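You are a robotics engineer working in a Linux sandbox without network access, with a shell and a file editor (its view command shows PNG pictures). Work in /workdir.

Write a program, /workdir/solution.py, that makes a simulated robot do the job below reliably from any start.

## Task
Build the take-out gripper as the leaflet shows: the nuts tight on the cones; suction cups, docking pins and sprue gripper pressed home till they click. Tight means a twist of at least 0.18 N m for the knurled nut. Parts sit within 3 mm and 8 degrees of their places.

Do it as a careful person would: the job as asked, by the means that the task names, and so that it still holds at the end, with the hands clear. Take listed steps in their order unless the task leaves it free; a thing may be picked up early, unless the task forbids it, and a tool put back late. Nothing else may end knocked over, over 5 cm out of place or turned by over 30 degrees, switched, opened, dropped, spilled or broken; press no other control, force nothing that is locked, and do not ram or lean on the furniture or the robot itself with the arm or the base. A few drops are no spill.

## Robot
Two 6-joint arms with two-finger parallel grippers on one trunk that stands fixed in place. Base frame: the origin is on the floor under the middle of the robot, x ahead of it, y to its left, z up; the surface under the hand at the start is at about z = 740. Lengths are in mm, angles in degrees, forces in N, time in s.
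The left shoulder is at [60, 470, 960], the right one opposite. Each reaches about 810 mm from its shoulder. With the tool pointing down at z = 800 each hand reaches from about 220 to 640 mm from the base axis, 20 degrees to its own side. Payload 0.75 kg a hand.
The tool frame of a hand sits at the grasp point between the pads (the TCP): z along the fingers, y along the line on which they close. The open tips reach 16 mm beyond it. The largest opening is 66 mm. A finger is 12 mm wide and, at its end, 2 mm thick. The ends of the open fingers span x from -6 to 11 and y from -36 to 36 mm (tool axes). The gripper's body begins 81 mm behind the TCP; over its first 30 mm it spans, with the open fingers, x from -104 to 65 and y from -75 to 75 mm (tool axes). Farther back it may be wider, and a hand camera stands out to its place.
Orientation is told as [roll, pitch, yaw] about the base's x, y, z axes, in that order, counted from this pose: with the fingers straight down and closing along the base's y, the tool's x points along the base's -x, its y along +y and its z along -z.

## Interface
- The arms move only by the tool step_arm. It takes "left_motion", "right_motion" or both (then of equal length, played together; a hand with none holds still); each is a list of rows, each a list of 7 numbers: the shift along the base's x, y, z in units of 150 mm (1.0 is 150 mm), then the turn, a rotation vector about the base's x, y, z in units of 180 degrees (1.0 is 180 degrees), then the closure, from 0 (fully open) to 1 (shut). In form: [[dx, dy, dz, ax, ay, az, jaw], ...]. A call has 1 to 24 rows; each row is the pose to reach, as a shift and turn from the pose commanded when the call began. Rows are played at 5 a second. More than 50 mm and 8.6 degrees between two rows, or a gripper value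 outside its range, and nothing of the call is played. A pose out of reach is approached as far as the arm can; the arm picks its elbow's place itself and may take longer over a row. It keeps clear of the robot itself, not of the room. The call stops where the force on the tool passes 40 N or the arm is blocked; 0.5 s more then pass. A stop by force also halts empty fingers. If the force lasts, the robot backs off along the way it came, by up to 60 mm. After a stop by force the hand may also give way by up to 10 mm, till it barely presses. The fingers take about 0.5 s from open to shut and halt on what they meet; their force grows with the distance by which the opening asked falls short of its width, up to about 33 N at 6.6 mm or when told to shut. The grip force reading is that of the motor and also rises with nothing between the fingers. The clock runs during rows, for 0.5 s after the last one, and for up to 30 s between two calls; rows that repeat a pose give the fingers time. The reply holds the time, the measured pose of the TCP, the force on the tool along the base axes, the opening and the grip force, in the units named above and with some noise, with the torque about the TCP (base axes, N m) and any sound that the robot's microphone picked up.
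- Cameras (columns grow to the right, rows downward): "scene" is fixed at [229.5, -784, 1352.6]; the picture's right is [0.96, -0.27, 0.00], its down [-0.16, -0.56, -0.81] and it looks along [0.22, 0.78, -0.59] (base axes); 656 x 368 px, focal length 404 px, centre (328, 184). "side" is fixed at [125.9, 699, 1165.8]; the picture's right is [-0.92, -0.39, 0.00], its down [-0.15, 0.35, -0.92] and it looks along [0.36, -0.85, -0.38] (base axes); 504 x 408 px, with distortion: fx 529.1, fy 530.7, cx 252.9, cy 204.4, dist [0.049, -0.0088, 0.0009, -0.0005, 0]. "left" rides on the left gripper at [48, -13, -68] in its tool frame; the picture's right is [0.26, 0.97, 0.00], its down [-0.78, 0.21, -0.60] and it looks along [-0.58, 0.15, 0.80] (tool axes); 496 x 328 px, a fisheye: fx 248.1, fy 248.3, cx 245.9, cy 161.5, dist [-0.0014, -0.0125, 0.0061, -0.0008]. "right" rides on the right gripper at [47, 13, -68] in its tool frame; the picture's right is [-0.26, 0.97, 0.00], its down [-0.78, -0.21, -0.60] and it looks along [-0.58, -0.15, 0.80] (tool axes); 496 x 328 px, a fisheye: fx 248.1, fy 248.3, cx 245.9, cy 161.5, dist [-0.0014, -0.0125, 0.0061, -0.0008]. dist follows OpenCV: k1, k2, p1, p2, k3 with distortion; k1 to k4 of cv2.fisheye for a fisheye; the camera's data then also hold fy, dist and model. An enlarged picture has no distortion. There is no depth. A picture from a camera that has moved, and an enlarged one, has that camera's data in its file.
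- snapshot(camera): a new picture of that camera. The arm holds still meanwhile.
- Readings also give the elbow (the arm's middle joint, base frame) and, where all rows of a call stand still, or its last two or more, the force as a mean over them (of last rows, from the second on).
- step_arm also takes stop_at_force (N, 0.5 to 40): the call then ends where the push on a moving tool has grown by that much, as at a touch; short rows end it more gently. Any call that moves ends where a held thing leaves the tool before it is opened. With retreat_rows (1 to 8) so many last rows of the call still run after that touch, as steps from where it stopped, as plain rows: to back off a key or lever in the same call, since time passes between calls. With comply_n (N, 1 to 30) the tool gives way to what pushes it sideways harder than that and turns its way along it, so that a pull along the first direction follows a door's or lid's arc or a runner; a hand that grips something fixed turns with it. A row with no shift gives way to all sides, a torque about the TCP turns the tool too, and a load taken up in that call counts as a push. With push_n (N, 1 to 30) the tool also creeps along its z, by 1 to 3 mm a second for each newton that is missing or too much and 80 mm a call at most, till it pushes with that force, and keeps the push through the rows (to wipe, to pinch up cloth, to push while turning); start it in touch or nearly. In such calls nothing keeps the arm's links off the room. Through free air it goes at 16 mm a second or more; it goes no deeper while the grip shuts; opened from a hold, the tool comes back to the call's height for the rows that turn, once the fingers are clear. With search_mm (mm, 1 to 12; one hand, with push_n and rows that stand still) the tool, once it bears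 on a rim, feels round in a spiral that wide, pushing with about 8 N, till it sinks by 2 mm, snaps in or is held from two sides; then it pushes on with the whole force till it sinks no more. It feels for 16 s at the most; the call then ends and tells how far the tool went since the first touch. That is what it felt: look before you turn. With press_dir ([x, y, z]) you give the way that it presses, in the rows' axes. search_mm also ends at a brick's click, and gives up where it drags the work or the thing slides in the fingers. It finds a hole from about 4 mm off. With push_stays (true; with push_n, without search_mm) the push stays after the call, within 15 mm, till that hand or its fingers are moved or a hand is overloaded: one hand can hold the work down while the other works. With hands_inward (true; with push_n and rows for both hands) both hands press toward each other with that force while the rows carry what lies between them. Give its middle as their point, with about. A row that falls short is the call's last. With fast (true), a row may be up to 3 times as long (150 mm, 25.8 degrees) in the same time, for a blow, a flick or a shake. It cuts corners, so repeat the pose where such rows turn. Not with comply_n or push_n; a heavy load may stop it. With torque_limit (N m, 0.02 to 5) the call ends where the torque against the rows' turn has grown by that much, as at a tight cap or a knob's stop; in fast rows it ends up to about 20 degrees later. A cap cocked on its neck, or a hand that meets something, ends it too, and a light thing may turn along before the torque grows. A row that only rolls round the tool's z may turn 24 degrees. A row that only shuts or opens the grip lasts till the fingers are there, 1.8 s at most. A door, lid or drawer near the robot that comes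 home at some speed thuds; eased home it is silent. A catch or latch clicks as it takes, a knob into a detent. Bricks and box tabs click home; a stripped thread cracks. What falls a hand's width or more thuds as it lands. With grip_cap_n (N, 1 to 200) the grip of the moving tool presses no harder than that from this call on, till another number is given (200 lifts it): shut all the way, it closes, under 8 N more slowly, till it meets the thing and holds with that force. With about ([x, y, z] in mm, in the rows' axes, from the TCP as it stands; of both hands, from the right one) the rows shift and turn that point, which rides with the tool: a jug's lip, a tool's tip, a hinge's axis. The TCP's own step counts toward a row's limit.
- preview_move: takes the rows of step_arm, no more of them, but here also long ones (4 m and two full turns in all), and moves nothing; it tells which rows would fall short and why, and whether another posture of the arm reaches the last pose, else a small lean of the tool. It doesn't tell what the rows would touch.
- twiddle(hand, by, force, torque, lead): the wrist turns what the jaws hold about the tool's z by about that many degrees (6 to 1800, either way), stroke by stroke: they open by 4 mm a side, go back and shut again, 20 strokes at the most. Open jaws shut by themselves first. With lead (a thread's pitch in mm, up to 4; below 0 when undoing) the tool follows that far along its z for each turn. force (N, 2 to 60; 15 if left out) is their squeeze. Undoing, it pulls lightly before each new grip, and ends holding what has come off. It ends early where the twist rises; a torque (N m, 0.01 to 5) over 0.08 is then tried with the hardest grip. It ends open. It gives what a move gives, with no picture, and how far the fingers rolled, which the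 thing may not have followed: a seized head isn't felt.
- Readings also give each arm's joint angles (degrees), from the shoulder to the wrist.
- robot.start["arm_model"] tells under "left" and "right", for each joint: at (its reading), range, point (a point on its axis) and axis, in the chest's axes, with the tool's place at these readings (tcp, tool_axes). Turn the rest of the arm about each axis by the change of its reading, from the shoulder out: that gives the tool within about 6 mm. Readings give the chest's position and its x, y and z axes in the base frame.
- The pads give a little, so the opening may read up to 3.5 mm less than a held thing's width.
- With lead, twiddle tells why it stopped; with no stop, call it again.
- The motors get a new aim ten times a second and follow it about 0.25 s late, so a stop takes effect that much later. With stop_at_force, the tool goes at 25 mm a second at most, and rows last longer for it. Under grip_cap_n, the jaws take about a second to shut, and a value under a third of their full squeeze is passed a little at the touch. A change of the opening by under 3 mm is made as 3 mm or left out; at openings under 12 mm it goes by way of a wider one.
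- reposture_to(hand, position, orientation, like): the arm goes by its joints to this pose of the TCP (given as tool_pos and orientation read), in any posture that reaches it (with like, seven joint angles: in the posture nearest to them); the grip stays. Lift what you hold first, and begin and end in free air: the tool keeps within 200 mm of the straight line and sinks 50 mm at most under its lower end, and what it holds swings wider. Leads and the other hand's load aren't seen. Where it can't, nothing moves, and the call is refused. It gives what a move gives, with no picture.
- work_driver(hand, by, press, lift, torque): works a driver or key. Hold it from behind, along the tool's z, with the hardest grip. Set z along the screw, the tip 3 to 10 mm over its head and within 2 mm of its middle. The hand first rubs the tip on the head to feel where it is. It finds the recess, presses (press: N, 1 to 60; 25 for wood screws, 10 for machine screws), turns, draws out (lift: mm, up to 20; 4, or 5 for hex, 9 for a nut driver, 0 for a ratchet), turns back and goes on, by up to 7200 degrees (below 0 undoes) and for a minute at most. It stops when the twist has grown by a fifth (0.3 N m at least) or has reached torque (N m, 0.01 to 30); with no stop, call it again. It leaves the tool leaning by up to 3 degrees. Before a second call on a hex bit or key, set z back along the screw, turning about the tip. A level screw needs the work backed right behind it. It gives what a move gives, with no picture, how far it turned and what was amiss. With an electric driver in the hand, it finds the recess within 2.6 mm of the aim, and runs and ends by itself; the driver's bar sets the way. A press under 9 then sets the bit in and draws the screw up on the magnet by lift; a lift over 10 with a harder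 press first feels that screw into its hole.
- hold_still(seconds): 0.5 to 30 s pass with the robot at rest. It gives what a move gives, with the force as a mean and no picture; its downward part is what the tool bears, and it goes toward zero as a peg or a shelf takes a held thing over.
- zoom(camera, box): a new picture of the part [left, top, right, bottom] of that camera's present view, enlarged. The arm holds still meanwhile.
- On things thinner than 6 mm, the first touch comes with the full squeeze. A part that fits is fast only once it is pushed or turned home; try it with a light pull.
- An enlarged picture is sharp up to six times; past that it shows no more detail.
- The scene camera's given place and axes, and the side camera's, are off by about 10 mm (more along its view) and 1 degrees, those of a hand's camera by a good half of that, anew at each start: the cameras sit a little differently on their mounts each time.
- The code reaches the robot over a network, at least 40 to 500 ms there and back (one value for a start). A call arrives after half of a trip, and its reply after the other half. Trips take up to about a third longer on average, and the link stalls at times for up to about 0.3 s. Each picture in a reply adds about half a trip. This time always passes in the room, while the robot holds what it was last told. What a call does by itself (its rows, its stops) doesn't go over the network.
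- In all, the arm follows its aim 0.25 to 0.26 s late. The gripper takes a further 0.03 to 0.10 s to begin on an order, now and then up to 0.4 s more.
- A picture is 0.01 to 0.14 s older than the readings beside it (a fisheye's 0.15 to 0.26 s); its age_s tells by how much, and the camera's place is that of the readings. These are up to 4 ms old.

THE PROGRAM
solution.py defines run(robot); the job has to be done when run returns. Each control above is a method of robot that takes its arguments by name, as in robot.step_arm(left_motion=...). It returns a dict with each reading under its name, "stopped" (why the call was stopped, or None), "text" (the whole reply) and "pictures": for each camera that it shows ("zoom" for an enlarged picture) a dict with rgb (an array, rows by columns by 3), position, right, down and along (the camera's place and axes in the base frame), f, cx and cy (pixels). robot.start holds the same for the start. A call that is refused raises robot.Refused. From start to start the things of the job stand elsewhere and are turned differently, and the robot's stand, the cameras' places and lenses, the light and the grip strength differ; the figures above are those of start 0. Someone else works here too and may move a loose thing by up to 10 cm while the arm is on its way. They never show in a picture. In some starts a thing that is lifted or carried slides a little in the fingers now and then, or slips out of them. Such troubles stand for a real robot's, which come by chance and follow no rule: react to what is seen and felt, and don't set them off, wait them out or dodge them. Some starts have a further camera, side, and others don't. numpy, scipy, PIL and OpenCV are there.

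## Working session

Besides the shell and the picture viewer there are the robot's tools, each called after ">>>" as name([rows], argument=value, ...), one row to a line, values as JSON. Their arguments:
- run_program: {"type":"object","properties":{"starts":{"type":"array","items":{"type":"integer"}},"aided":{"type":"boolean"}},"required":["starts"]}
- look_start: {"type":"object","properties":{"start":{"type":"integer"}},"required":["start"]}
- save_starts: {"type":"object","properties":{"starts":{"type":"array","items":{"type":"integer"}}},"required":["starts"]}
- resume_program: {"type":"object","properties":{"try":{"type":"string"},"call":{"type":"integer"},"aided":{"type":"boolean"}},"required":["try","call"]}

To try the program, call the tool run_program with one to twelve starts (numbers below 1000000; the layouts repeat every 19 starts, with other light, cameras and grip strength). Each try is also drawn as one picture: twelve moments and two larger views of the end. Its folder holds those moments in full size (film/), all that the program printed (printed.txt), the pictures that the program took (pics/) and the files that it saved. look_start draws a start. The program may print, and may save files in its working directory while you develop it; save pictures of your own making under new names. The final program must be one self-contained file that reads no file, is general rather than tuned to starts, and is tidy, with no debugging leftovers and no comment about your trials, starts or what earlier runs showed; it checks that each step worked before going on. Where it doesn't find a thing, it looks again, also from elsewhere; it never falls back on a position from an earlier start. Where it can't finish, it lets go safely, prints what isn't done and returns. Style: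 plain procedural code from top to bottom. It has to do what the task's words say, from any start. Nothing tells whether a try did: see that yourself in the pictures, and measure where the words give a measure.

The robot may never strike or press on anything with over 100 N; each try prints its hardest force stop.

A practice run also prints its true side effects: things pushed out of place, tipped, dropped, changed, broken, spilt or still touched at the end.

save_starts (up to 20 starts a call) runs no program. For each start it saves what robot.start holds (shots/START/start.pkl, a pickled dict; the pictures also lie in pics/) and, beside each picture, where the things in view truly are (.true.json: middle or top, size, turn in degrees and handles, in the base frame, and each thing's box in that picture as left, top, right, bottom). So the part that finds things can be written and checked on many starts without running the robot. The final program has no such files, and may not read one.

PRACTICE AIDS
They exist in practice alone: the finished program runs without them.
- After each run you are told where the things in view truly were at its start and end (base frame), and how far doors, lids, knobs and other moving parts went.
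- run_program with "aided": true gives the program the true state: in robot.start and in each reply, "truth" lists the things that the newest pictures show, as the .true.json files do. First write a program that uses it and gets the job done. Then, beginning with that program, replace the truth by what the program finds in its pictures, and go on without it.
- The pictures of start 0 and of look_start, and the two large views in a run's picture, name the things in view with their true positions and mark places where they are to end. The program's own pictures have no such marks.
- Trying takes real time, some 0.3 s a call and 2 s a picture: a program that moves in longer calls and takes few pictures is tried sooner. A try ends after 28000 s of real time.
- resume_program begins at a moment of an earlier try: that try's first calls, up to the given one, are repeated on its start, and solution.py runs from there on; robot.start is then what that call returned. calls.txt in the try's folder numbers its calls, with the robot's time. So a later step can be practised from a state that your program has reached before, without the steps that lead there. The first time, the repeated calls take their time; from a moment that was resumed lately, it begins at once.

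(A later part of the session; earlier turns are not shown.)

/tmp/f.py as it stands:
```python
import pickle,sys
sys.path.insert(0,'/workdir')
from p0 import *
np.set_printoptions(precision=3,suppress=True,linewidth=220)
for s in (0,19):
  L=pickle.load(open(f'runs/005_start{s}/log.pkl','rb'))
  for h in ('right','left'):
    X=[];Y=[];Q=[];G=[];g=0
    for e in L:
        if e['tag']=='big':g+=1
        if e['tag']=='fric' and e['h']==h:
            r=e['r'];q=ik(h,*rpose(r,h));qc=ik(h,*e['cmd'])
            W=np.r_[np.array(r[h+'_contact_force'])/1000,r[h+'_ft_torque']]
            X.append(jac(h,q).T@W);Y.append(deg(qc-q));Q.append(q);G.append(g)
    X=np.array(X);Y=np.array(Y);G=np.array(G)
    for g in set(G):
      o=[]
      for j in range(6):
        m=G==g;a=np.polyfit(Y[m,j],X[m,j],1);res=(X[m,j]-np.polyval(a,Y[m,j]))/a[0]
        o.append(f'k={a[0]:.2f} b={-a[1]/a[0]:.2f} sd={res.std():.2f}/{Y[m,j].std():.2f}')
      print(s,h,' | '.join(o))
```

```bash
cd /workdir && cat src/d.py
```

```text
# ---------------------------------------------------------------- planning

# For each kind: the opening that passes over it, the heights at which it is gripped, the height over
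# the plate at which its foot meets the stud or the hole, and the height at which it is let go.
OPENING = {"cone": 45.0, "nut": 36.0, "cup": 38.0, "sprue": 34.0, "pin": 28.0}
GRIP_HEIGHTS = {"cone": (0,), "nut": (0,), "cup": (15, 22), "sprue": (33, 50), "pin": (48, 62)}
SIDE_GRIP_HEIGHTS = {"cone": (8, 11), "nut": (8, 11), "cup": (17,), "sprue": (35, 47), "pin": (45, 60)}
ENTRY = {"cone": STUD_HEIGHT, "nut": STUD_HEIGHT, "cup": STUD_HEIGHT, "sprue": 0.0, "pin": 0.0}
HOME = {"cone": 0.0, "nut": 22.0, "cup": 46.0, "sprue": -12.0, "pin": -13.0}
THREAD_START, THREAD_PITCH = 31.0, 1.5
TIGHT_TWIST = 0.18
TILTS = rad([0, 8, -8, 15, -15, 21, -21, 27, -27, 33, -33, 39, -39, 45, -45])
SPINS = np.array([about_z(angle) for angle in rad(np.arange(0, 360, 10))])
HOOK_HEIGHT = {"cone": 19.5, "nut": 11.5, "cup": 24.5}
PADS = FINGERTIP - 5 * UP
ROOMY, TIGHT, BARELY, SCRAPING = 12.0, 4.0, 0.0, -2.5
NEVER = -1000.0


def make_grip(kind, tilt, height, aside=0.0, cost=0.0):
    """How a part sits in the hand: its foot and its axes in the tool frame."""
    R = attitude(0, tilt)
    height = max(height, 2.5 + abs(5.5 * np.sign(tilt) - aside) * abs(np.sin(tilt)) + 5 * np.cos(tilt))
    pads = FINGERTIP + (aside, 0, -10 if height > 30 else -5)
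    end_on = 15 * max(-tilt - rad(12), 0) * (height > 30)       # the camera would look along the rod
    cost += 4 * abs(tilt) + 0.2 * (tilt < 0) + end_on
    return SimpleNamespace(kind=kind, foot=pads - height * R[2], R=R.T, cost=cost)


def rolled(grip, angle):
    """The grip with the fingers closing along a sloping line, which a soft part allows."""
    slope = turn(angle * np.cross([0, 1, 0], grip.R[:, 2]))
    return SimpleNamespace(kind=grip.kind, foot=PADS + slope @ (grip.foot - PADS), R=slope @ grip.R,
                           cost=grip.cost + 25 * abs(angle))


def seated(kind, foot, R):
    """The grip that the pads make of a pose: the part midway between them and, unless it is soft, square to them."""
    along = (PADS - foot) @ R[:, 2]
    middle = (foot + along * R[:, 2]) * (1, 0, 1)
    if kind != "cup":
        R = turn(np.cross(R[:, 2], R[:, 2] * (1, 0, 1))) @ R
    return SimpleNamespace(kind=kind, foot=middle - along * R[:, 2], R=R)


def list_grips(kind):
    grips = [make_grip(kind, tilt, height, aside, 2.5 * k + abs(aside))
             for k, height in enumerate(GRIP_HEIGHTS[kind]) for tilt in TILTS for aside in (0, -2.5, 2.5)]
    angles = rad([0, 9, -9, 16, -16] if kind == "cup" else [0])
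    return sorted((rolled(grip, angle) for grip in grips for angle in angles), key=lambda grip: grip.cost)


def list_side_grips(kind):
    """Grips for a part that has fallen."""
    return [SimpleNamespace(kind=kind, foot=FINGERTIP - depth * UP - height * R[2], R=R.T, cost=cost)
            for cost, depth in ((0.0, 7.0), (1.5, 3.5)) for height in SIDE_GRIP_HEIGHTS[kind]
            for R in (attitude(0, tilt) for tilt in rad(np.r_[-150:-29:6, 30:151:6]))]


GRIPS = {kind: list_grips(kind) for kind in GRIP_HEIGHTS}
SIDE_GRIPS = {kind: list_side_grips(kind) for kind in GRIP_HEIGHTS}


def tool_pose(grip, foot, R):
    """The pose of the tool that has its part at this foot with these axes."""
    axes = R @ grip.R.T
    return foot - axes @ grip.foot, axes


def make_place(kind, point, R=LEVEL, final=False, keyed=False):
    """A pose for a part, measured from the plate; where it is keyed, the turn about the part's axis matters."""
    return SimpleNamespace(kind=kind, point=np.array(point), R=R, final=final, keyed=keyed, on_table=point[2] < -20)


def list_places():
    points = {"cone": STUDS, "nut": STUDS, "sprue": HOLES[1:2], "cup": STUDS, "pin": HOLES[::2]}
    return [make_place(kind, point + HOME[kind] * UP, final=True, keyed=kind == "sprue")
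            for kind in points for point in points[kind]]


def open_places(kind):
    return [place for place in W.places if place.kind == kind and not any(part.place is place for part in W.parts)]


def place_pose(place):
    return on_plate(place.point), about_z(W.plate[3]) @ place.R


def stack_under(foot):
    return [part for part in W.parts if norm((part.foot - foot)[:2]) < 8]


def strain(hand, p, R):
    """A little for each awkward thing in a posture."""
    q = np.abs(np.degrees(joints_for(hand, p, R))).T
    return (0.05 * np.maximum(0, stretch(hand, p, R) - 565) + 0.08 * np.maximum(0, np.abs(q[4] - 66) - 38)
            + 0.002 * q[5] + 0.03 * np.maximum(0, q[5] - 145) + 0.004 * q[3])


def balked(p, R):
    """For each pose, how many like it were found blocked."""
    count = np.zeros(len(p))
    for spot, pose in W.balks:
        alike = (np.abs(R[:, :, 1] @ pose[:, 1]) > np.cos(rad(22))) & (R[:, :, 2] @ pose[:, 2] > np.cos(rad(14)))
        count += alike & (np.linalg.norm(p - spot, axis=1) < 20)
    return count


def rate_spins(hand, grip, foot, R, lift, sunk):
    """For each spin of a grip about the part's axis: how well the hand can be there (0 is best), and its room.

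    The fingertips may reach below the part's lowest point by as much as sunk gives.
    An arm at full stretch counts as short of room, and so does a pose like one that was found blocked.
    """
    p, axes = tool_pose(grip, foot, R @ SPINS)
    able = reachable(hand, p + lift * UP, axes, UTMOST_REACH) & ((np.abs(axes[:, 2, 1]) < 0.1) | (R[2, 2] > 0.9))
    scores, room = np.full((2, len(SPINS)), NEVER)
    if able.any():
        points = placed(hand_points(OPENING[grip.kind]), p, axes)
        able &= reachable(hand, p, axes, UTMOST_REACH)
        able &= points[:, :FINGER_ENDS, 2].min(1) > foot[2] - foot_over_floor(grip.kind, R) - sunk
    if able.any():
        room[able] = np.minimum(clearance(points[able], stack_under(foot), FINGER_ENDS), ROOMY)
        room -= 5 * balked(p, axes) * able
        scores = -(ROOMY - room) ** 2 / ROOMY - strain(hand, p, axes)
        at_ease = reachable(hand, p + lift * UP, axes) & reachable(hand, p, axes)
        room = np.where(at_ease, room, np.minimum(room, TIGHT - 1))
    return scores, room


def with_room(rating, least):
    return np.where(rating[1] >= least, rating[0], NEVER)


def rate_taking(hand, grip, part):
    return rate_spins(hand, grip, part.foot, part.R, 40.0, -1.0)


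def rate_putting(hand, grip, place):
    lift = 20.0 if place.on_table else ENTRY[place.kind] - place.point[2] + 8
    return rate_spins(hand, grip, *place_pose(place), lift, 5.0 if place.on_table else 20.0)


def plan_transfer(part, place, least, memo):
    """The best way to carry a part to a place, or just to take it up, in one grip; None if there is none."""
    def rated(rate, hand, grip, thing):
        key = hand, id(grip), id(thing)
        if key not in memo:
            memo[key] = thing, rate(hand, grip, thing)
        return with_room(memo[key][1], least)

    best = None
    for grip in (SIDE_GRIPS if has_fallen(part) else GRIPS)[part.kind]:
        if best and best.score > -grip.cost - 0.5:
            break
        for hand in HANDS:
            taking = rated(rate_taking, hand, grip, part)
            if taking.max() == NEVER:
                continue
            putting = rated(rate_putting, hand, grip, place) if place else np.zeros(len(SPINS))
            if place and place.keyed:
                putting = np.maximum(putting, np.roll(putting, len(SPINS) // 2))
            else:
                putting = putting.max()
            scores = taking + putting - grip.cost
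            if scores.max() > (best.score if best else NEVER / 2):
                p, R = tool_pose(grip, part.foot, part.R @ SPINS[scores.argmax()])
                best = SimpleNamespace(score=scores.max(), manner="carry", part=part, place=place, hand=hand, p=p, R=R)
    return best


def moved(part, foot, R):
    return SimpleNamespace(**dict(vars(part), foot=foot, R=R))


def by_reach(spots):
    return sorted(spots, key=lambda spot: max(norm(place_pose(spot)[0] - shoulder) for shoulder in SHOULDER.values()))


def table_places(part, tilts=(0,)):
    """Free places on the table, those in easy reach of both arms first."""
    spots = [make_place(part.kind, (x, y, TABLE_Z - PLATE_Z + foot_over_floor(part.kind, R)), R)
             for x in np.arange(-150, 60, 20.0) for y in np.arange(-300, 301, 20.0) for R in rest_axes(tilts)]
    shapes = np.array([part_points(part.kind, *place_pose(spot)) for spot in spots])
    room = clearance(shapes, [part], shapes.shape[1])
    return by_reach(spot for spot, gap, shape in zip(spots, room, shapes) if gap > 24 and shape[:, 0].min() > 245)


def standing_places(part, keyed=False):
    """Where a part can be stood on its way: a rod in a free hole of the plate, the others on the table."""
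    if part.kind not in RODS:
        return table_places(part)[:24]
    holes = [hole for hole in HOLES if all(other is part for other in stack_under(on_plate(hole)))]
    return by_reach(make_place(part.kind, hole - 6 * UP, about_z(angle), keyed=keyed)
                    for hole in holes for angle in rad([0, 45, 90, 135] if keyed else [0]))


def best_plan(plans):
    return max(filter(None, plans), key=lambda plan: plan.score, default=None)


def plan_relay(part, spots, goals, least, memo):
    """A move to one of the spots from which the part can go on to one of the goals."""
    plans, others = [], [other for other in W.parts if other is not part]
    for spot in spots:
        first = plan_transfer(part, spot, least, memo)
        if first:
            parts, W.parts, there = W.parts, others, moved(part, *place_pose(spot))
            second = best_plan([plan_transfer(there, goal, TIGHT, memo) for goal in goals])
            W.parts = parts
            if second:
                first.score += second.score
                plans.append(first)
        if len(plans) >= (12 if part.kind in RODS or has_fallen(part) else 4):
            break
    return best_plan(plans)


def plan_righting(part):
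    """A move that stands a fallen part up or else lays it down so that the next move can; None if there is none."""
    stands, memo = standing_places(part), {}
    for least in (TIGHT, BARELY, SCRAPING):
        if plan_transfer(part, None, least, memo):
            plan = best_plan(plan_transfer(part, spot, least, memo) for spot in stands)
            if not plan:
                plan = plan_relay(part, table_places(part, REST_TILTS[part.kind][:1])[:120], stands[:3], least, memo)
            if plan:
                return plan
    return None


def hook_attitudes():
    """Tool axes at which one corner of the shut fingers is lowest, and that corner."""
    R = np.array([attitude(heading, lean) @ about_z(spin) for heading in rad(np.arange(0, 360, 10))
                  for lean in rad(np.arange(20, 61, 4)) for spin in rad(np.arange(0, 360, 10))])
    R = R[(np.abs(R[:, 2, 0]) > 0.25) & (np.abs(R[:, 2, 1]) < 0.65)]
    x, y, _ = R[:, 2].T
    return R, FINGERTIP - np.column_stack([5.5 * np.sign(x), 2 * np.clip(y / 0.4, -1, 1), 0 * x])


def has_mouth(part):
    return part.kind in ("cone", "nut") and not has_fallen(part)


def rolling_risk(part, pull):
    """By how much a lying part comes too near to things if it answers a pull by rolling."""
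    if abs(part.R[2, 2]) > 0.9:
        return 0.0
    across, shape = unit(np.cross(UP, part.R[:, 2])), part_points(part.kind, part.foot, part.R)
    now, then = clearance(np.array([shape, shape + across * (across @ pull)]), [part], len(shape))
    return max(min(now, 20.0) - then, 0.0)


def hook_lines(part, ahead):
    """The level directions in which fingers that point ahead reach over a part: along it where it must not roll."""
    axis = unit(part.R[:, 2] * (1, 1, 0))
    for across in (np.cross(UP, axis), np.cross(axis, UP)):
        if rolling_risk(part, 25 * across) > 5:
            risky = (ahead @ across < 0) & (np.abs(ahead @ axis) > 0.4)
            ahead[risky] = np.outer(np.sign(ahead[risky] @ axis), axis)
    return ahead


def hook_points(part, ahead):
    """Where fingers get a hold on a part: in its mouth, on its flat top or behind its back."""
    if not has_fallen(part):
        return part.foot + HOOK_HEIGHT[part.kind] * UP - 10 * ahead * (not has_mouth(part))
    rims = np.vstack([circle(part.foot + z * part.R[:, 2], radius, 36, part.R)[0] for z, radius in SHAPES[part.kind]])
    return rims[(rims @ (UP + 0.4 * ahead).T).argmax(0)] + 6 * ahead - 5 * UP


def best_hooks(part, askew=0.0):
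    """The best poses in which a hand has hooked a part with a corner of its shut fingers."""
    R, corner = hook_attitudes()
    line = hook_lines(part, unit(R[:, :, 2] * (1, 1, 0)) @ about_z(askew))
    p = hook_points(part, line) - np.einsum("nij,nj->ni", R, corner)
    fingers, hooks = hand_points(0), []
    flanks = np.vstack([finger_points(range(20, 80, 2)) * (1, sign, 1) for sign in (1, -1)])
    for hand in HANDS:
        able = np.flatnonzero(reachable(hand, p + 12 * UP, R, UTMOST_REACH) & reachable(hand, p, R, UTMOST_REACH))
        able = able[plate_distance(placed(fingers[:2 * len(FINGER):7], p[able], R[able])).min(-1) > -4]
        for some in np.array_split(able, len(able) // 300 + 1) if len(able) else ():
            room = clearance(placed(fingers, p[some], R[some]), [part], FINGER_ENDS, 8.0)
            room = np.minimum(room, plate_distance(placed(flanks, p[some], R[some])).min(-1))
            scores = np.minimum(room, ROOMY) - 3 * np.abs(R[some, 2, 1]) - strain(hand, p[some], R[some]) / 2
            scores -= 0 if has_mouth(part) else 8 * (1 + R[some, 2, 2])
            hooks += [SimpleNamespace(score=score, part=part, hand=hand, p=p[k], R=R[k], corner=corner[k], line=line[k])
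                      for score, k in zip(scores, some)]
    return sorted(hooks, key=lambda hook: -hook.score)[:150]


def can_draw(hook, shift):
    in_line = has_mouth(hook.part) or unit(shift) @ hook.line < -np.cos(rad(30))
    return in_line and reachable(hook.hand, hook.p + shift + 12 * UP, hook.R, UTMOST_REACH)


def can_slide(part):
    return floor_of(part) < TABLE_Z + 2 and (part.kind not in RODS or has_fallen(part))


def is_covered(part):
    """Whether the plate's rim is in the way of lifting a part."""
    return can_slide(part) and plate_distance(part_points(part.kind, part.foot, part.R)).min() < 1.5


def plan_slide(part):
    """How to draw a part over the table, out of a tight corner, with a fingertip; None if there is no way.

    A part with no mouth may topple or roll aside, so it is drawn only a short way at a time.
    """
    if not can_slide(part):
        return None
    angles = rad([0] if has_mouth(part) or has_fallen(part) else [0, 35, -35])
    hooks = sorted((hook for angle in angles for hook in best_hooks(part, angle)), key=lambda hook: -hook.score)
    fingers, shape, best = hand_points(0), part_points(part.kind, part.foot, part.R), None
    stand_in = "cone" if part.kind == "cone" else "nut"       # needs as much room as a part that lies
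    parts, W.parts = W.parts, [other for other in W.parts if other is not part]
    for direction in (about_z(angle)[:, 0] for angle in rad(np.arange(0, 360, 15))):
        for length in (30, 45, 60, 80, 100, 125):
            stages = np.linspace(0, length, length // 10 + 1)[:, None, None]
            room = clearance(shape + stages * direction, (), len(shape))
            near_edge = part.foot[0] + length * direction[0] < min(part.foot[0], W.plate[0] - 170) - 1
            shift = direction * (length if has_mouth(part) else 55)
            able = [hook for hook in hooks if can_draw(hook, shift)][:12]
            if room.min() < min(room[0], 8) - 1 or near_edge or not able:
                break
            there = np.r_[(middle_point(part) + length * direction)[:2], TABLE_Z]
            taking = plan_transfer(SimpleNamespace(kind=stand_in, foot=there, R=LEVEL), None, 8.0, {})
            if taking:
                for hook in able:
                    way = np.linspace(hook.p, hook.p + shift, int(norm(shift) / 10) + 1)
                    room = clearance(placed(fingers, way, hook.R), (), FINGER_ENDS, 8.0)
                    narrowing = min(room[0], ROOMY) - min(room.min(), ROOMY)
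                    risk = 0 if has_mouth(part) else 3 * norm(direction + hook.line) + rolling_risk(part, shift) / 2
                    score = hook.score - narrowing - risk - 0.015 * length + taking.score / 5
                    if best is None or score > best.score:
                        best = SimpleNamespace(**dict(vars(hook), manner="hook", score=score, room=room.min(), shift=shift))
                break
    W.parts = parts
    return best if best and best.room > 2 * SCRAPING else None


def rate_fetches(hand, part, p, R, shift, opening):
    """The room for coming down beside a part, reaching in to these poses and drawing it back by shift."""
    fingers, shape = hand_points(opening), part_points(part.kind, part.foot, part.R)
    rooms = [clearance(placed(fingers, p + shift, R), [part], FINGER_ENDS, 6.0)]
    for share in np.linspace(1, 0, 7):
        rooms.append(clearance(placed(fingers, p + share * shift + UP, R), [part], FINGER_ENDS, 6.0, hollow=True))
        rooms.append(clearance(shape + max(share, 0.3) * shift[:, None], [part], len(shape), hollow=True))
    return np.minimum(np.min(rooms, 0), ROOMY) - 3 * balked(p, R)


def plan_fetch(part):
    """How to pinch a part from the side, also under the plate's rim, and draw it out; None if there is no way."""
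    if not can_slide(part):
        return None
    axes = np.array([attitude(heading, lean, flip) for heading in rad(np.arange(0, 360, 8))
                     for lean in rad([27, 35, 42, 48, 54]) for flip in (0, 1)])
    rod, plans = part.kind in RODS, []
    axes = axes[np.abs(axes[:, :, 1] @ part.R[:, 2]) < 0.25] if rod else axes
    ahead = unit(axes[:, :, 2] * (1, 1, 0))
    for length, spare, short in ((60, 12, 0), (45, 0, 0), (60, 4, 4)):
        opening, end = OPENING[part.kind] + spare, middle_point(part) - length * ahead
        gain = np.minimum(plate_distance(end), 45)
        poses = np.r_[middle_point(part)[:2], TABLE_Z + 10] - axes @ PADS - (short + 25 * rod) * ahead
        for hand in HANDS:
            able = (gain > 20) & (end[:, 0] > W.plate[0] - 175) & reachable(hand, poses, axes, UTMOST_REACH)
            able &= reachable(hand, poses - length * ahead, axes)
            if able.any():
                p, R, shift = poses[able], axes[able], -length * ahead[able]
                room = rate_fetches(hand, part, p, R, shift, opening)
                scores = np.where(room > SCRAPING, room + gain[able] / 10 - strain(hand, p, R) - short / 2, NEVER)
                k = scores.argmax()
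                plans.append(SimpleNamespace(score=scores[k] + spare / 8, manner="pinch", part=part, hand=hand,
                                             p=p[k] + shift[k], R=R[k], shift=shift[k], opening=opening, room=room[k]))
    return best_plan(plan for plan in plans if plan.score > NEVER / 2)


def outlook(part):
    """How well a part could be taken if it were left till the others of its kind are mounted."""
    mounted = [SimpleNamespace(kind=part.kind, foot=place_pose(place)[0], R=LEVEL) for place in open_places(part.kind)]
    others = [other for other in W.parts if other is part or other.kind != part.kind or not is_loose(other)]
    parts, W.parts = W.parts, others + mounted
    plan = plan_transfer(part, None, TIGHT, {})
    W.parts = parts
    return plan.score if plan else -35.0


def pair_up(kind):
    """Pairs of a loose part and its place, such that all get there with the least trouble.

    A part that is hemmed in goes first, since each mounted part leaves less room.
    """
    parts, places, memo = loose_parts(kind), open_places(kind), {}
    plans = [[not has_fallen(part) and plan_transfer(part, place, TIGHT, memo) for place in places] for part in parts]
    scores = np.array([[plan.score if plan else -25 for plan in row] for row in plans])
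    delays = [2 * outlook(part) + 4 * part.setbacks for part in parts]
    pairs = sorted(zip(*linear_sum_assignment(scores, maximize=True)), key=lambda pair: delays[pair[0]] - scores[pair])
    return [(parts[i], places[j]) for i, j in pairs]


def plan_standing(part, place):
    """A move of a standing part: straight to its place, to a resting place, or a slide; None if there is none."""
    memo, spots = {}, standing_places(part, place.keyed)

    def carry(least):
        return plan_transfer(part, place, least, memo) or plan_relay(part, spots, [place], least, memo)

    free = plan_transfer(part, None, TIGHT, memo)
    drag = None if free else plan_slide(part)
    steady = drag and has_mouth(part)
    plan = (carry(TIGHT) if free else steady and drag.room > TIGHT and drag) or carry(2.0) or (steady and drag)
    return plan or carry(BARELY) or plan_fetch(part) or carry(SCRAPING) or drag


def plan_move(pairs):
    """The next move for the first pair of a part and its place for which there is one, and that pair."""
    for part, place in pairs:
        plan = is_covered(part) and (plan_fetch(part) or plan_slide(part))
        if has_fallen(part):
            plan = plan or plan_righting(part) or plan_fetch(part) or plan_slide(part)
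        else:
            plan = plan or plan_standing(part, place)
        if plan:
            return plan, (part, place)
    raise Trouble(f"no way was found to bring a {pairs[0][0].kind} to its place")


def plan_strokes(foot):
    """The hand, the grip and the longest sweep of spins with which a nut can be turned."""
    plans, count = [], len(SPINS)
    for tilt in TILTS:
        grip = make_grip("nut", tilt, 0, 0.0 if tilt else -1.5)
        for hand in HANDS:
            free = with_room(rate_spins(hand, grip, foot, LEVEL, 12.0, 0.0), 7.0) > -4.5
            q = joints_for(hand, *tool_pose(grip, foot, SPINS))
            joined = free & np.roll(free, 1) & (np.abs(q - np.roll(q, 1, 0)).max(1) < rad(25))
            for first in range(count):
                steps = np.argmin(np.r_[joined[(first - np.arange(30)) % count], False])
                plans.append((steps - 10 * abs(tilt) - 3 * (tilt != 0) - 0.1 * (tilt < 0), steps, hand, grip, first))
    plans = [plan for plan in plans if plan[1] >= 2]
    if not plans:
        raise Trouble("no way was found to turn a nut")
    _, steps, hand, grip, first = max(plans, key=lambda plan: plan[0])
    return hand, grip, first * 2 * np.pi / count, steps * 2 * np.pi / count
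```

```bash
cd /workdir && cat src/c.py && sed -n 160,335p src/e.py && cat src/f.py
```

```text
# ---------------------------------------------------------------- room for the hand

# Radius and height of the cylinder that encloses each kind of part.
BULK = {"cone": (17.9, 22.0), "nut": (13.3, 14.0), "cup": (14.3, 26.0), "sprue": (11.0, 81.0), "pin": (8.0, 83.0)}
PEDESTAL_HALF = np.array([50.0, 72.0, 25.0])
RACK_OFFSET, RACK_HALF = np.array([-135.0, -155.0, -41.0]), np.array([21.0, 101.0, 9.0])
LEAFLET_HALF_WIDTH, LEAFLET_DEPTH, LEAFLET_HEIGHT, LEAFLET_LEAN, LEAFLET_LIP = 210.0, 193.0, 265.0, rad(27), 7.0
DECK_CENTRE, DECK_HALF = np.array([-30.0, 0.0, 670.0]), np.array([212.0, 620.0, 205.0])
PARKING = {"left": np.array([300.0, 500.0, 960.0]), "right": np.array([300.0, -500.0, 960.0])}
FINGERTIP = np.array([2.6, 0.0, 16.0])


def box_points(low, high, pitch):
    axes = [np.linspace(a, b, int((b - a) / pitch) + 2) for a, b in zip(low, high)]
    points = np.stack(np.meshgrid(*axes), -1).reshape(-1, 3)
    return points[((points == low) | (points == high)).any(1)]


def finger_points(stations):
    """Points on one finger at these distances from its tip, with y counted outward from its pad."""
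    points = []
    for s in stations:
        half = 5.5 + 0.326 * min(s, 69)
        for y in (0.08 * s, min(2 + 0.44 * s, 27)):
            points += [FINGERTIP + (x, y, -s) for x in np.linspace(-half, half, int(half / 4.5) + 2)]
    return np.array(points)


FINGER = finger_points((0, 3, 7, 12, 17, 23, 30, 37, 45, 53, 61, 69, 78, 88))
FINGER_ENDS = 2 * int((FINGER[:, 2] > FINGERTIP[2] - 20).sum())
HAND_BODY = np.vstack([box_points((-20, -77, -112), (20, 77, -81), 16),
                       box_points((-40, -35, -200), (40, 35, -112), 25),
                       [(x, y, z) for y in (-22, -11, 0, 11, 22) for x, z in
                        ((61, -71), (71, -81), (49, -78), (35, -83), (65, -110), (-102, -94), (-83, -104),
                         (-64, -112), (-111, -117), (-45, -112), (-100, -140))]])


def hand_points(opening):
    """Points on the hand, those on the ends of the fingers first."""
    finger = FINGER + [0, opening / 2, 0]
    return np.vstack([np.stack([finger, finger * [1, -1, 1]], 1).reshape(-1, 3), HAND_BODY])


def part_points(kind, foot, R):
    radius, height = BULK[kind]
    return np.vstack([circle(foot + z * R[:, 2], radius, 10, R)[0] for z in (0, height / 2, height)])


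def top_of(part):
    return part_points(part.kind, part.foot, part.R)[:, 2].max()


def box_distance(points, centre, R, half):
    local = np.tensordot(R.T, points - centre, (1, -1))
    d = [np.abs(x) - size for x, size in zip(local, half)]
    return np.sqrt(sum(np.maximum(x, 0) ** 2 for x in d)) + np.minimum(np.max(d, 0), 0)


def plate_distance(points, hollow=False):
    """The plate overhangs its pedestal; that hollow is open only to what comes from the side."""
    R, middle = about_z(W.plate[3]), on_plate(-25 * UP)
    if not hollow:
        return box_distance(points, middle, R, np.r_[PLATE_HALF, 25.0])
    slab = box_distance(points, on_plate(-6 * UP), R, np.r_[PLATE_HALF, 6.0])
    return np.minimum(slab, box_distance(points, middle, R, PEDESTAL_HALF))


def leaflet_distance(points):
    x, y, z = np.moveaxis((points - [*W.leaflet[:2], TABLE_Z]) @ about_z(W.leaflet[2]), -1, 0)
    in_front = z * np.sin(LEAFLET_LEAN) - x * np.cos(LEAFLET_LEAN)
    return np.max([in_front, np.abs(y) - LEAFLET_HALF_WIDTH, x - LEAFLET_DEPTH, z - LEAFLET_HEIGHT], 0) - 3


def posts(skip, margin):
    """Upright cylinders on the table and the plate, those that can be knocked over with a margin: x, y, radius, top."""
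    found = [(*on_plate(stud)[:2], 5.0, W.plate[2] + STUD_HEIGHT) for stud in STUDS]
    found += [(*shoulder[:2], 95.0, 1020.0) for shoulder in SHOULDER.values()]
    for part in W.parts:
        if not any(part is other for other in skip):
            radius, height = np.add(BULK[part.kind], margin * (part.foot[2] < RACK_FLOOR + 5))
            if has_fallen(part):
                axis = part.foot + np.linspace(0, height, 7)[:, None] * part.R[:, 2]
                found += [(x, y, radius, z + radius) for x, y, z in axis]
            else:
                found.append((*part.foot[:2], radius, part.foot[2] + height))
    return np.array(found)


def clearance(points, skip=(), ends=0, margin=0.0, hollow=False):
    """The least distance from each set of points to anything; the first few may come close to what is below."""
    table = points[..., 2] - TABLE_Z
    plate = plate_distance(points, hollow)
    table[..., :ends] += 30
    plate[..., :ends] += 30 * (points[..., :ends, 2].min(-1, keepdims=True, initial=1e4) > W.plate[2] - 4)
    d = np.min([table, plate, box_distance(points, on_plate(RACK_OFFSET), about_z(W.plate[3]), RACK_HALF),
                box_distance(points, DECK_CENTRE, LEVEL, DECK_HALF), leaflet_distance(points)], 0).min(-1)
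    low, high = points.reshape(-1, 3).min(0), points.reshape(-1, 3).max(0)
    for x, y, radius, top in posts(skip, margin):
        if low[2] - 30 < top and (np.abs((low + high)[:2] / 2 - (x, y)) < (high - low)[:2] / 2 + radius + 30).all():
            beside, above = np.hypot(points[..., 0] - x, points[..., 1] - y) - radius, points[..., 2] - top
            gap = np.hypot(np.maximum(beside, 0), np.maximum(above, 0)) + np.minimum(np.maximum(beside, above), 0)
            d = np.minimum(d, gap.min(-1))
    return d


def placed(points, p, R):
    """Points of the tool in the base frame, for a pose or a stack of poses."""
    return p[..., None, :] + points @ np.swapaxes(R, -1, -2)


def moving_points(hand):
    """The hand as it is now, with what it holds."""
    arm = W.arm[hand]
    points = hand_points(arm.gap)
    if arm.held:
        points = np.vstack([points, part_points(arm.held.kind, arm.grip.foot, arm.grip.R)])
    return points


def within_reach(hand, p, R, margin=2.0):
    """The position drawn toward the shoulder as far as the arm needs."""
    w = p - HAND_LENGTH * R[:, 2] - SHOULDER[hand] - W.arm[hand].model[14:17]
    room = np.sqrt(max((REACH - margin) ** 2 - w[2] ** 2, 1.0))
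    return p - np.r_[unit(w[:2]), 0] * max(0.0, np.hypot(w[0], w[1]) - room)


def travel(hand, p, R, rest=1):
    """Go from one free pose to another, over whatever stands between, and slowly where there is little room."""
    arm = W.arm[hand]
    points, (p0, R0), best = moving_points(hand), true_pose(hand), None
    for height in (0, 860, 900, 940, 990, 1050):
        stops = [joints_for(hand, within_reach(hand, np.r_[a[:2], height], axes), axes)
                 for a, axes in ((p0, R0), (p, R)) if a[2] < height - 5]
        stops = [arm.q] + [np.clip(q, JOINT_LOW, JOINT_HIGH) for q in stops] + [joints_for(hand, p, R)]
        path = np.vstack([arm.q] + [np.linspace(a, b, int(np.abs(b - a).max() / rad(2.5)) + 2)[1:]
                                    for a, b in zip(stops, stops[1:])])
        shapes = placed(points, *map(np.array, zip(*(true_pose(hand, q) for q in path))))
        gone = np.r_[0, np.cumsum(np.linalg.norm(np.diff(shapes[:, ::7], axis=0), axis=2).max(1))]
        room, from_ends = clearance(shapes, [arm.held]), np.array([gone, gone[-1] - gone])
        spare = (room - np.minimum((room[[0, -1], None] - 2 + 0.15 * from_ends).min(0), 25.0)).min()
        if best is None or spare > best[0]:
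            best = spare, path, gone, np.minimum(room - 3, 10 + 0.4 * from_ends.min(0))
        if spare >= 0:
            break
    spare, path, gone, pace = best
    if spare < -1: log('   TRAVEL spare', spare, room[[0, -1]])  #D
    pace = np.clip(pace, 7, 22 if arm.held else 44)
    rows = np.r_[0, np.cumsum(np.diff(gone) / np.minimum(pace[1:], pace[:-1]))]
    times = np.linspace(0, rows[-1], int(rows[-1]) + 2)[1:]
    drive(hand, np.column_stack([np.interp(times, rows, joint) for joint in path.T]), rest=rest)


def lifted(hand, p, R, height):
    return within_reach(hand, p + height * UP, R), R


def rise(hand, height):
    p, R = true_pose(hand)
    glide(hand, *lifted(hand, p, R, height), step=10, rest=2)


def change_opening(hand, opening):
    """Open or shut the empty fingers, higher up if they would meet something."""
    arm = W.arm[hand]
    if abs(arm.gap - opening) < 2:
        return order_opening(hand, opening)
    fingers = np.array([hand_points(gap)[:2 * len(FINGER)] for gap in np.linspace(arm.gap, opening, 5)])
    for _ in range(3):
        room = clearance(placed(fingers, *true_pose(hand)))
        if room.min() < min(room[0], 10) - 1:
            rise(hand, 25)
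    set_opening(hand, opening)


def parked(hand):
    return norm(true_pose(hand)[0] - PARKING[hand]) < 40


def park(hand):
    if not parked(hand):
        travel(hand, PARKING[hand], attitude(bearing(hand, PARKING[hand]), rad(10)), rest=0)


def use(hand):
    """Get the other arm out of the way."""
    park(HANDS[1 - HANDS.index(hand)])


# ---------------------------------------------------------------- handling

HELD_GAP = {"cone": 34.2, "nut": 25.9, "cup": 22.0, "sprue": 20.6, "pin": 15.0}
FEELERS = [(0, 0), (0, 0)] + [2.0 * about_z(angle)[:2, 0] for angle in rad([0, 180, 90, 270])]


def grips_it(hand, kind):
    return abs(W.arm[hand].gap - HELD_GAP[kind]) < (6.5 if kind == "cup" else 3.0)


def hover_pose(plan):
    """Where the hand waits, with its fingertips clear of the part's top."""
    return lifted(plan.hand, plan.p, plan.R, max(top_of(plan.part) + 40 - plan.p[2], 25))


def descend(hand, p, R, point, step):
    """Go to a pose; if a point of the tool ends beside its mark, come down to it once more."""
    glide(hand, p, R, step=step)
    log('      descend', tool_point(hand, point) - p - R @ point)  #D
    if norm((tool_point(hand, point) - p - R @ point)[:2]) > 3:
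        glide(hand, p + 5 * UP, R)
        glide(hand, p, R, step=2)
        log('      again', tool_point(hand, point) - p - R @ point)  #D


def close_in(hand, p, R, point, start=8.0):
    """Bring a point of the tool down to where a pose has it, the last stretch slowly; tells whether it got there."""
    descend(hand, p + start * UP, R, point, 6.0)
    return creep(hand, point, p + R @ point)


def come_down(hand, p, R, start):
    """Go straight down to a pose from a height over it; a pose that turns out to be blocked is remembered."""
    W.balks.append((p, R))
    over = p + start * UP if reachable(hand, p + start * UP, R, UTMOST_REACH) else lifted(hand, p, R, start)[0]
    descend(hand, over, R, FINGERTIP, 25.0)
    arrived = close_in(hand, p, R, FINGERTIP, 12.0)
    say('down', hand, p)  #D
    if not arrived:
        relax(hand)
        if true_pose(hand)[0][2] > p[2] + 3:
            raise Trouble(f"the {hand} fingers met something on their way down")
    W.balks.pop()


def see_in_hand(view, doubt):
    """Measure how the held part sits between the fingers; doubt is by how many mm it is likely to have slid."""
    arm = W.arm[view.hand]
    kind, (p, R) = arm.held.kind, true_pose(view.hand, view.q)
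    grip, soft = seated(kind, arm.grip.foot, arm.grip.R), kind == "cup"
    pinch = np.interp(arm.gap, (21.3, 25.3), (0.85, 1.0)) if soft else 1.0
    mark = find_dot(view, arm.held.foot + MARK_HEIGHT[kind] * arm.held.R[:, 2]) if soft else None

    def rate(slid, drop=0, tilt=0, roll=0):
        swing = turn(rad([roll, tilt, 0]))
        foot, axes = p + R @ (PADS + swing @ (grip.foot - PADS)) - drop * UP, R @ swing @ grip.R
        give = (4.0 if soft else 1.5 if mark is None else 6.0) * slid
        spread = [slid, 0.8, slid, rad(give if soft else 0.5), rad(give), rad(give if soft else 0.5)]
        fit = fit_part(view, kind, foot, axes, R, spread, 2.5 * slid, pinch, mark)
        if fit is None or not -4 < (p + R @ PADS - fit.foot) @ fit.R[:, 2] < BULK[kind][1] + 4:
            return 0.0, None
        return fit.edges.good.sum() / max(len(fit.edges.good), 30), fit

    def merit(entry):
        """An outline tells little of a tilt, so a great change of tilt needs more evidence."""
        return entry[0] - min(0.45 * norm(np.cross(entry[1].R[:, 2], R @ grip.R[:, 2])), 0.2) if entry[1] else 0.0

    score, fit = rate(doubt)
    log('   inhand', kind, arm.grip.foot, fit and (R.T @ (fit.foot - p) - arm.grip.foot, np.degrees(turn_vector(R.T @ fit.R @ arm.grip.R.T)), round(score, 2), fit.edges.good.sum()), mark)  #D
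    if score < 0.8:
        others = [rate(3.0, drop) for drop in range(-18, int(BULK[kind][1] / 2) + 1, 6)]
        others += [rate(3.0, drop, tilt) for drop in (0, -6) for tilt in (-45, -30, -15, 15, 30, 45)]
        others += [rate(2.0, 0, tilt, roll) for tilt in (-15, 0, 15) for roll in (-14, 14) if soft]
        other = max(others, key=merit)
        if other[0] > 0.6 and merit(other) > score + 0.08:
            score, fit = other
            log('   INHAND other', R.T @ (fit.foot - p) - arm.grip.foot, np.degrees(turn_vector(R.T @ fit.R @ arm.grip.R.T)), round(score, 2), truth(arm.held))  #D
    W.dbg = score  #D
    if score < 0.5:
        return False
    grip = SimpleNamespace(kind=kind, foot=R.T @ (fit.foot - p), R=R.T @ fit.R)
    if kind == "sprue":
        end_on = unit(view.p - fit.foot - MARK_HEIGHT[kind] * fit.R[:, 2]) @ fit.R[:, 2] > np.cos(rad(35))
        angle, mark = jaw_turn(view, fit.foot, fit.R, 5.0 if end_on else 2.5)
        log('   jaws', np.degrees(angle), mark, end_on, truth(arm.held))  #D
        if mark is not None and (end_on or not arm.held.turn_known):
            fit = end_on and rate(1.5)[1] or fit
            grip = SimpleNamespace(kind=kind, foot=R.T @ (fit.foot - p), R=R.T @ fit.R @ about_z(angle))
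    arm.grip, arm.held.foot, arm.held.R = grip, fit.foot, R @ grip.R
    return True


def take(plan):
    hand, part, arm = plan.hand, plan.part, W.arm[plan.hand]
    hover = hover_pose(plan)
    change_opening(hand, OPENING[part.kind])
    travel(hand, *hover)
    come_down(hand, plan.p, plan.R, hover[0][2] - plan.p[2] - 16)
    set_opening(hand, 0)
    say('shut', hand, plan.p)  #D
    if not grips_it(hand, part.kind):
        W.balks.append((plan.p, plan.R))
        set_opening(hand, OPENING[part.kind])
        raise Trouble(f"the fingers did not shut on the {part.kind}")
    p, R = true_pose(hand)
    arm.held, arm.taken_at, arm.at_place, arm.failures = part, (p, R), None, int(not plan.place.final)
    arm.grip = seated(part.kind, R.T @ (part.foot - p), R.T @ part.R)
    glide(hand, p + 20 * UP, R, step=7)
    rise(hand, 25)
    see_in_hand(look(hand), 1.5)


def slide(plan):
    """Hook a part with a corner of the shut fingers and draw it over the table; each miss makes it reach farther."""
    hand, part = plan.hand, plan.part
    misses = sum(norm(spot - part.foot) < 5 for spot in W.hooked)
    if misses >= 12:
        raise Trouble(f"a {part.kind} could not be drawn out of its corner")
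    W.hooked.append(part.foot)
    plan.p = plan.p + 3 * (misses % 4) * plan.R[:, 2]
    hook = plan.p + plan.R @ plan.corner
    clear = top_of(part) + 4.5 - hook[2]
    change_opening(hand, 0)
    travel(hand, *hover_pose(plan))
    close_in(hand, plan.p + clear * UP, plan.R, plan.corner, 6.0)
    steer(hand, plan.corner, hook + (clear - 4) * UP, 1.0)
    say('over bore', hand, plan.p)  #D
    creep(hand, plan.corner, hook, force=2.5)
    say('in bore', hand, plan.p)  #D
    shot(part.foot)  #D
    held_up = max(tool_point(hand, plan.corner)[2] - hook[2] - 3, 0.0)
    drive(hand, [joints_for(hand, plan.p + held_up * UP, plan.R)], rest=1, free=False, push=3.0)
    say('pressing', hand, plan.p)  #D
    glide(hand, plan.p + plan.shift, plan.R, step=5, free=False, push=3.0)
    say('slid', hand, plan.p + plan.shift)  #D
    p, R = true_pose(hand)
    part.foot = part.foot + (p + R @ plan.corner - hook) * (1, 1, 0)
    shot(part.foot)  #D
    glide(hand, *lifted(hand, p, R, 8), step=3, free=False)
    rise(hand, 18 + clear)
    if not has_mouth(part):
        forget(part)


def fetch(plan):
    """Come down beside a part, reach in along the table, pinch it and draw it out."""
    hand, part, inside = plan.hand, plan.part, plan.p - plan.shift
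    change_opening(hand, plan.opening)
    travel(hand, *hover_pose(plan))
    descend(hand, plan.p + 4 * UP, plan.R, FINGERTIP, 12.0)
    W.balks.append((inside, plan.R))
    glide(hand, inside + 2 * UP, plan.R, step=5, rest=1, free=False)
    say('reached in', hand, inside)  #D
    creep(hand, FINGERTIP, inside + plan.R @ FINGERTIP, force=2.5)
    set_opening(hand, 0)
    say('pinched', hand, inside)  #D
    shot(part.foot)  #D
    glide(hand, plan.p + 2 * UP, plan.R, step=5, free=False)
    say('drawn', hand, plan.p)  #D
    if W.arm[hand].gap > 6:
        W.balks.pop()
        part.foot = part.foot + plan.shift
        creep(hand, FINGERTIP, plan.p + plan.R @ FINGERTIP, stride=1.5, force=2.5)
        relax(hand)
    set_opening(hand, plan.opening)
    glide(hand, *hover_pose(plan), step=8)
    forget(part)


def foot_height(hand):
    return W.arm[hand].held.foot[2] - W.plate[2]


def press_home(hand, point, floor, hardest):


# ---------------------------------------------------------------- the job

STEPS = {"cone": "cone(s) to set on the studs", "nut": "nut(s) to tighten", "sprue": "sprue gripper to press home",
         "cup": "suction cup(s) to press home", "pin": "docking pin(s) to press home"}


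def advance(kind):
    """Make one move toward having the parts of a kind mounted."""
    if missing(kind) > 0 and not (W.vain_searches and loose_parts(kind)):
        search([kind])
    if not loose_parts(kind):
        raise Trouble(f"no loose {kind} was found")
    plan, (part, place) = plan_move(pair_up(kind))
    part.setbacks += 1
    for _ in range(3):
        log('plan', kind, part.foot, part.R[:, 2], place.point, plan.hand, 'score %.1f' % plan.score, plan.manner, 'z', plan.R[:, 2], (plan.place.point, plan.place.R[:, 2]) if plan.manner == 'carry' else (plan.shift, round(plan.room, 1)))  #D
        hand, hover = plan.hand, hover_pose(plan)
        use(hand)
        change_opening(hand, OPENING[kind])
        inspect(hand, part, hover)
        plan = plan_move([(part, place)])[0]
        if plan.hand == hand and norm(hover_pose(plan)[0] - hover[0]) < 40:
            break
    use(plan.hand)
    if plan.manner == "hook":
        slide(plan)
    elif plan.manner == "pinch":
        fetch(plan)
    else:
        take(plan)
        put(plan.hand, plan.place)
    part.setbacks = max(part.setbacks - 1, 0)


def put_away(hand):
    """Find a place for a part that is still in the hand: the more often it has failed, the plainer the place."""
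    arm, part = W.arm[hand], W.arm[hand].held
    arm.failures += 1 if grips_it(hand, part.kind) else 3
    places = open_places(part.kind) * (arm.failures < 2) + standing_places(part) * (arm.failures < 3)
    places += table_places(part)[::5] + table_places(part, REST_TILTS[part.kind])[::7]
    for place in places * (arm.failures < 9):
        if rate_placing(hand, place, TIGHT).max() > NEVER:
            return put(hand, place)
    put_back(hand)


def recover():
    """After trouble: draw back, and find a place for what is in a hand or write it off."""
    for hand in HANDS:
        arm = W.arm[hand]
        if arm.held:
            set_opening(hand, 0)
            place, arm.at_place = arm.at_place, None
            if place and (arm.gap < 6 or foot_height(hand) < ENTRY[place.kind] - 4.5):
                let_go(hand, place)
            elif arm.gap < 6:
                log('LOST', arm.held.kind, arm.held.foot, arm.gap)  #D
                forget(arm.held)
                arm.held = None
        elif arm.gap > FULL_OPENING * (1 - arm.jaw) + 3:
            set_opening(hand, arm.gap + 10)
        if true_pose(hand)[0][2] < 900:
            rise(hand, 40)
        take_over(hand)
        if arm.held:
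            put_away(hand)


def persist(work, done, patience):
    """Repeat a piece of work till it is done, putting up with so many setbacks."""
    setback, before = False, None
    for _ in range(70):
        try:
            if setback:
                recover()
            setback = False
            if done():
                return
            before = W.reply
            work()
        except Trouble:
            log('TROUBLE', sys.exc_info()[1])  #D
            patience, setback = patience - (5 if W.reply is before else 1), True
            if patience < 0 or W.vain_searches >= 4:
                raise
    raise Trouble("the work made no headway")


def slack_parts(kind):
    return [part for part in W.parts if part.kind == kind and part.place and not part.tight]


def work_on(kind):
    if not slack_parts(kind):
        advance(kind)
    elif kind == "nut":
        tighten(slack_parts(kind)[0])
    else:
        press_on_top(slack_parts(kind)[0])


def undone(kind):
    return len(open_places(kind)) + len(slack_parts(kind))


def withdraw(hand):
    """Leave whatever the hand holds on the table, and go clear of the work."""
    arm = W.arm[hand]
    arm.failures = 3
    try:
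        persist(lambda: put_away(hand) if arm.held else park(hand), lambda: parked(hand) and not arm.held, 3)
    except Trouble as trouble:
        print(f"The {hand} hand could not be withdrawn: {trouble}.")


def run(robot):
    robot = Spy(robot)  #D
    if 'BLOB' in globals(): restore(robot, BLOB); W.balks = []; W.hooked = []  #D
    else: begin(robot); keep_cams(robot)  #D
    begin(robot)  #F
    try:
        persist(survey, lambda: W.parts, 2)
        checkpoint('survey')  #D
        for kind in STEPS:
            if ONLY and kind not in ONLY: continue  #D
            W.vain_searches = 0
            persist(lambda: work_on(kind), lambda: not undone(kind), 12)
            checkpoint(kind)  #D
    except Trouble as trouble:
        print(f"Stopped: {trouble}.")
    except Exception: log(format_exc()); print('CRASH', format_exc()[-300:])  #D
    dump()  #D
    W.vain_searches = 0
    for hand in sorted(HANDS, key=lambda hand: not W.arm[hand].held):
        withdraw(hand)
    left = [f"{undone(kind)} {name}" for kind, name in STEPS.items() if undone(kind)]
    print("Not done: " + ", ".join(left) + "." if left else "The take-out gripper is built.")
```

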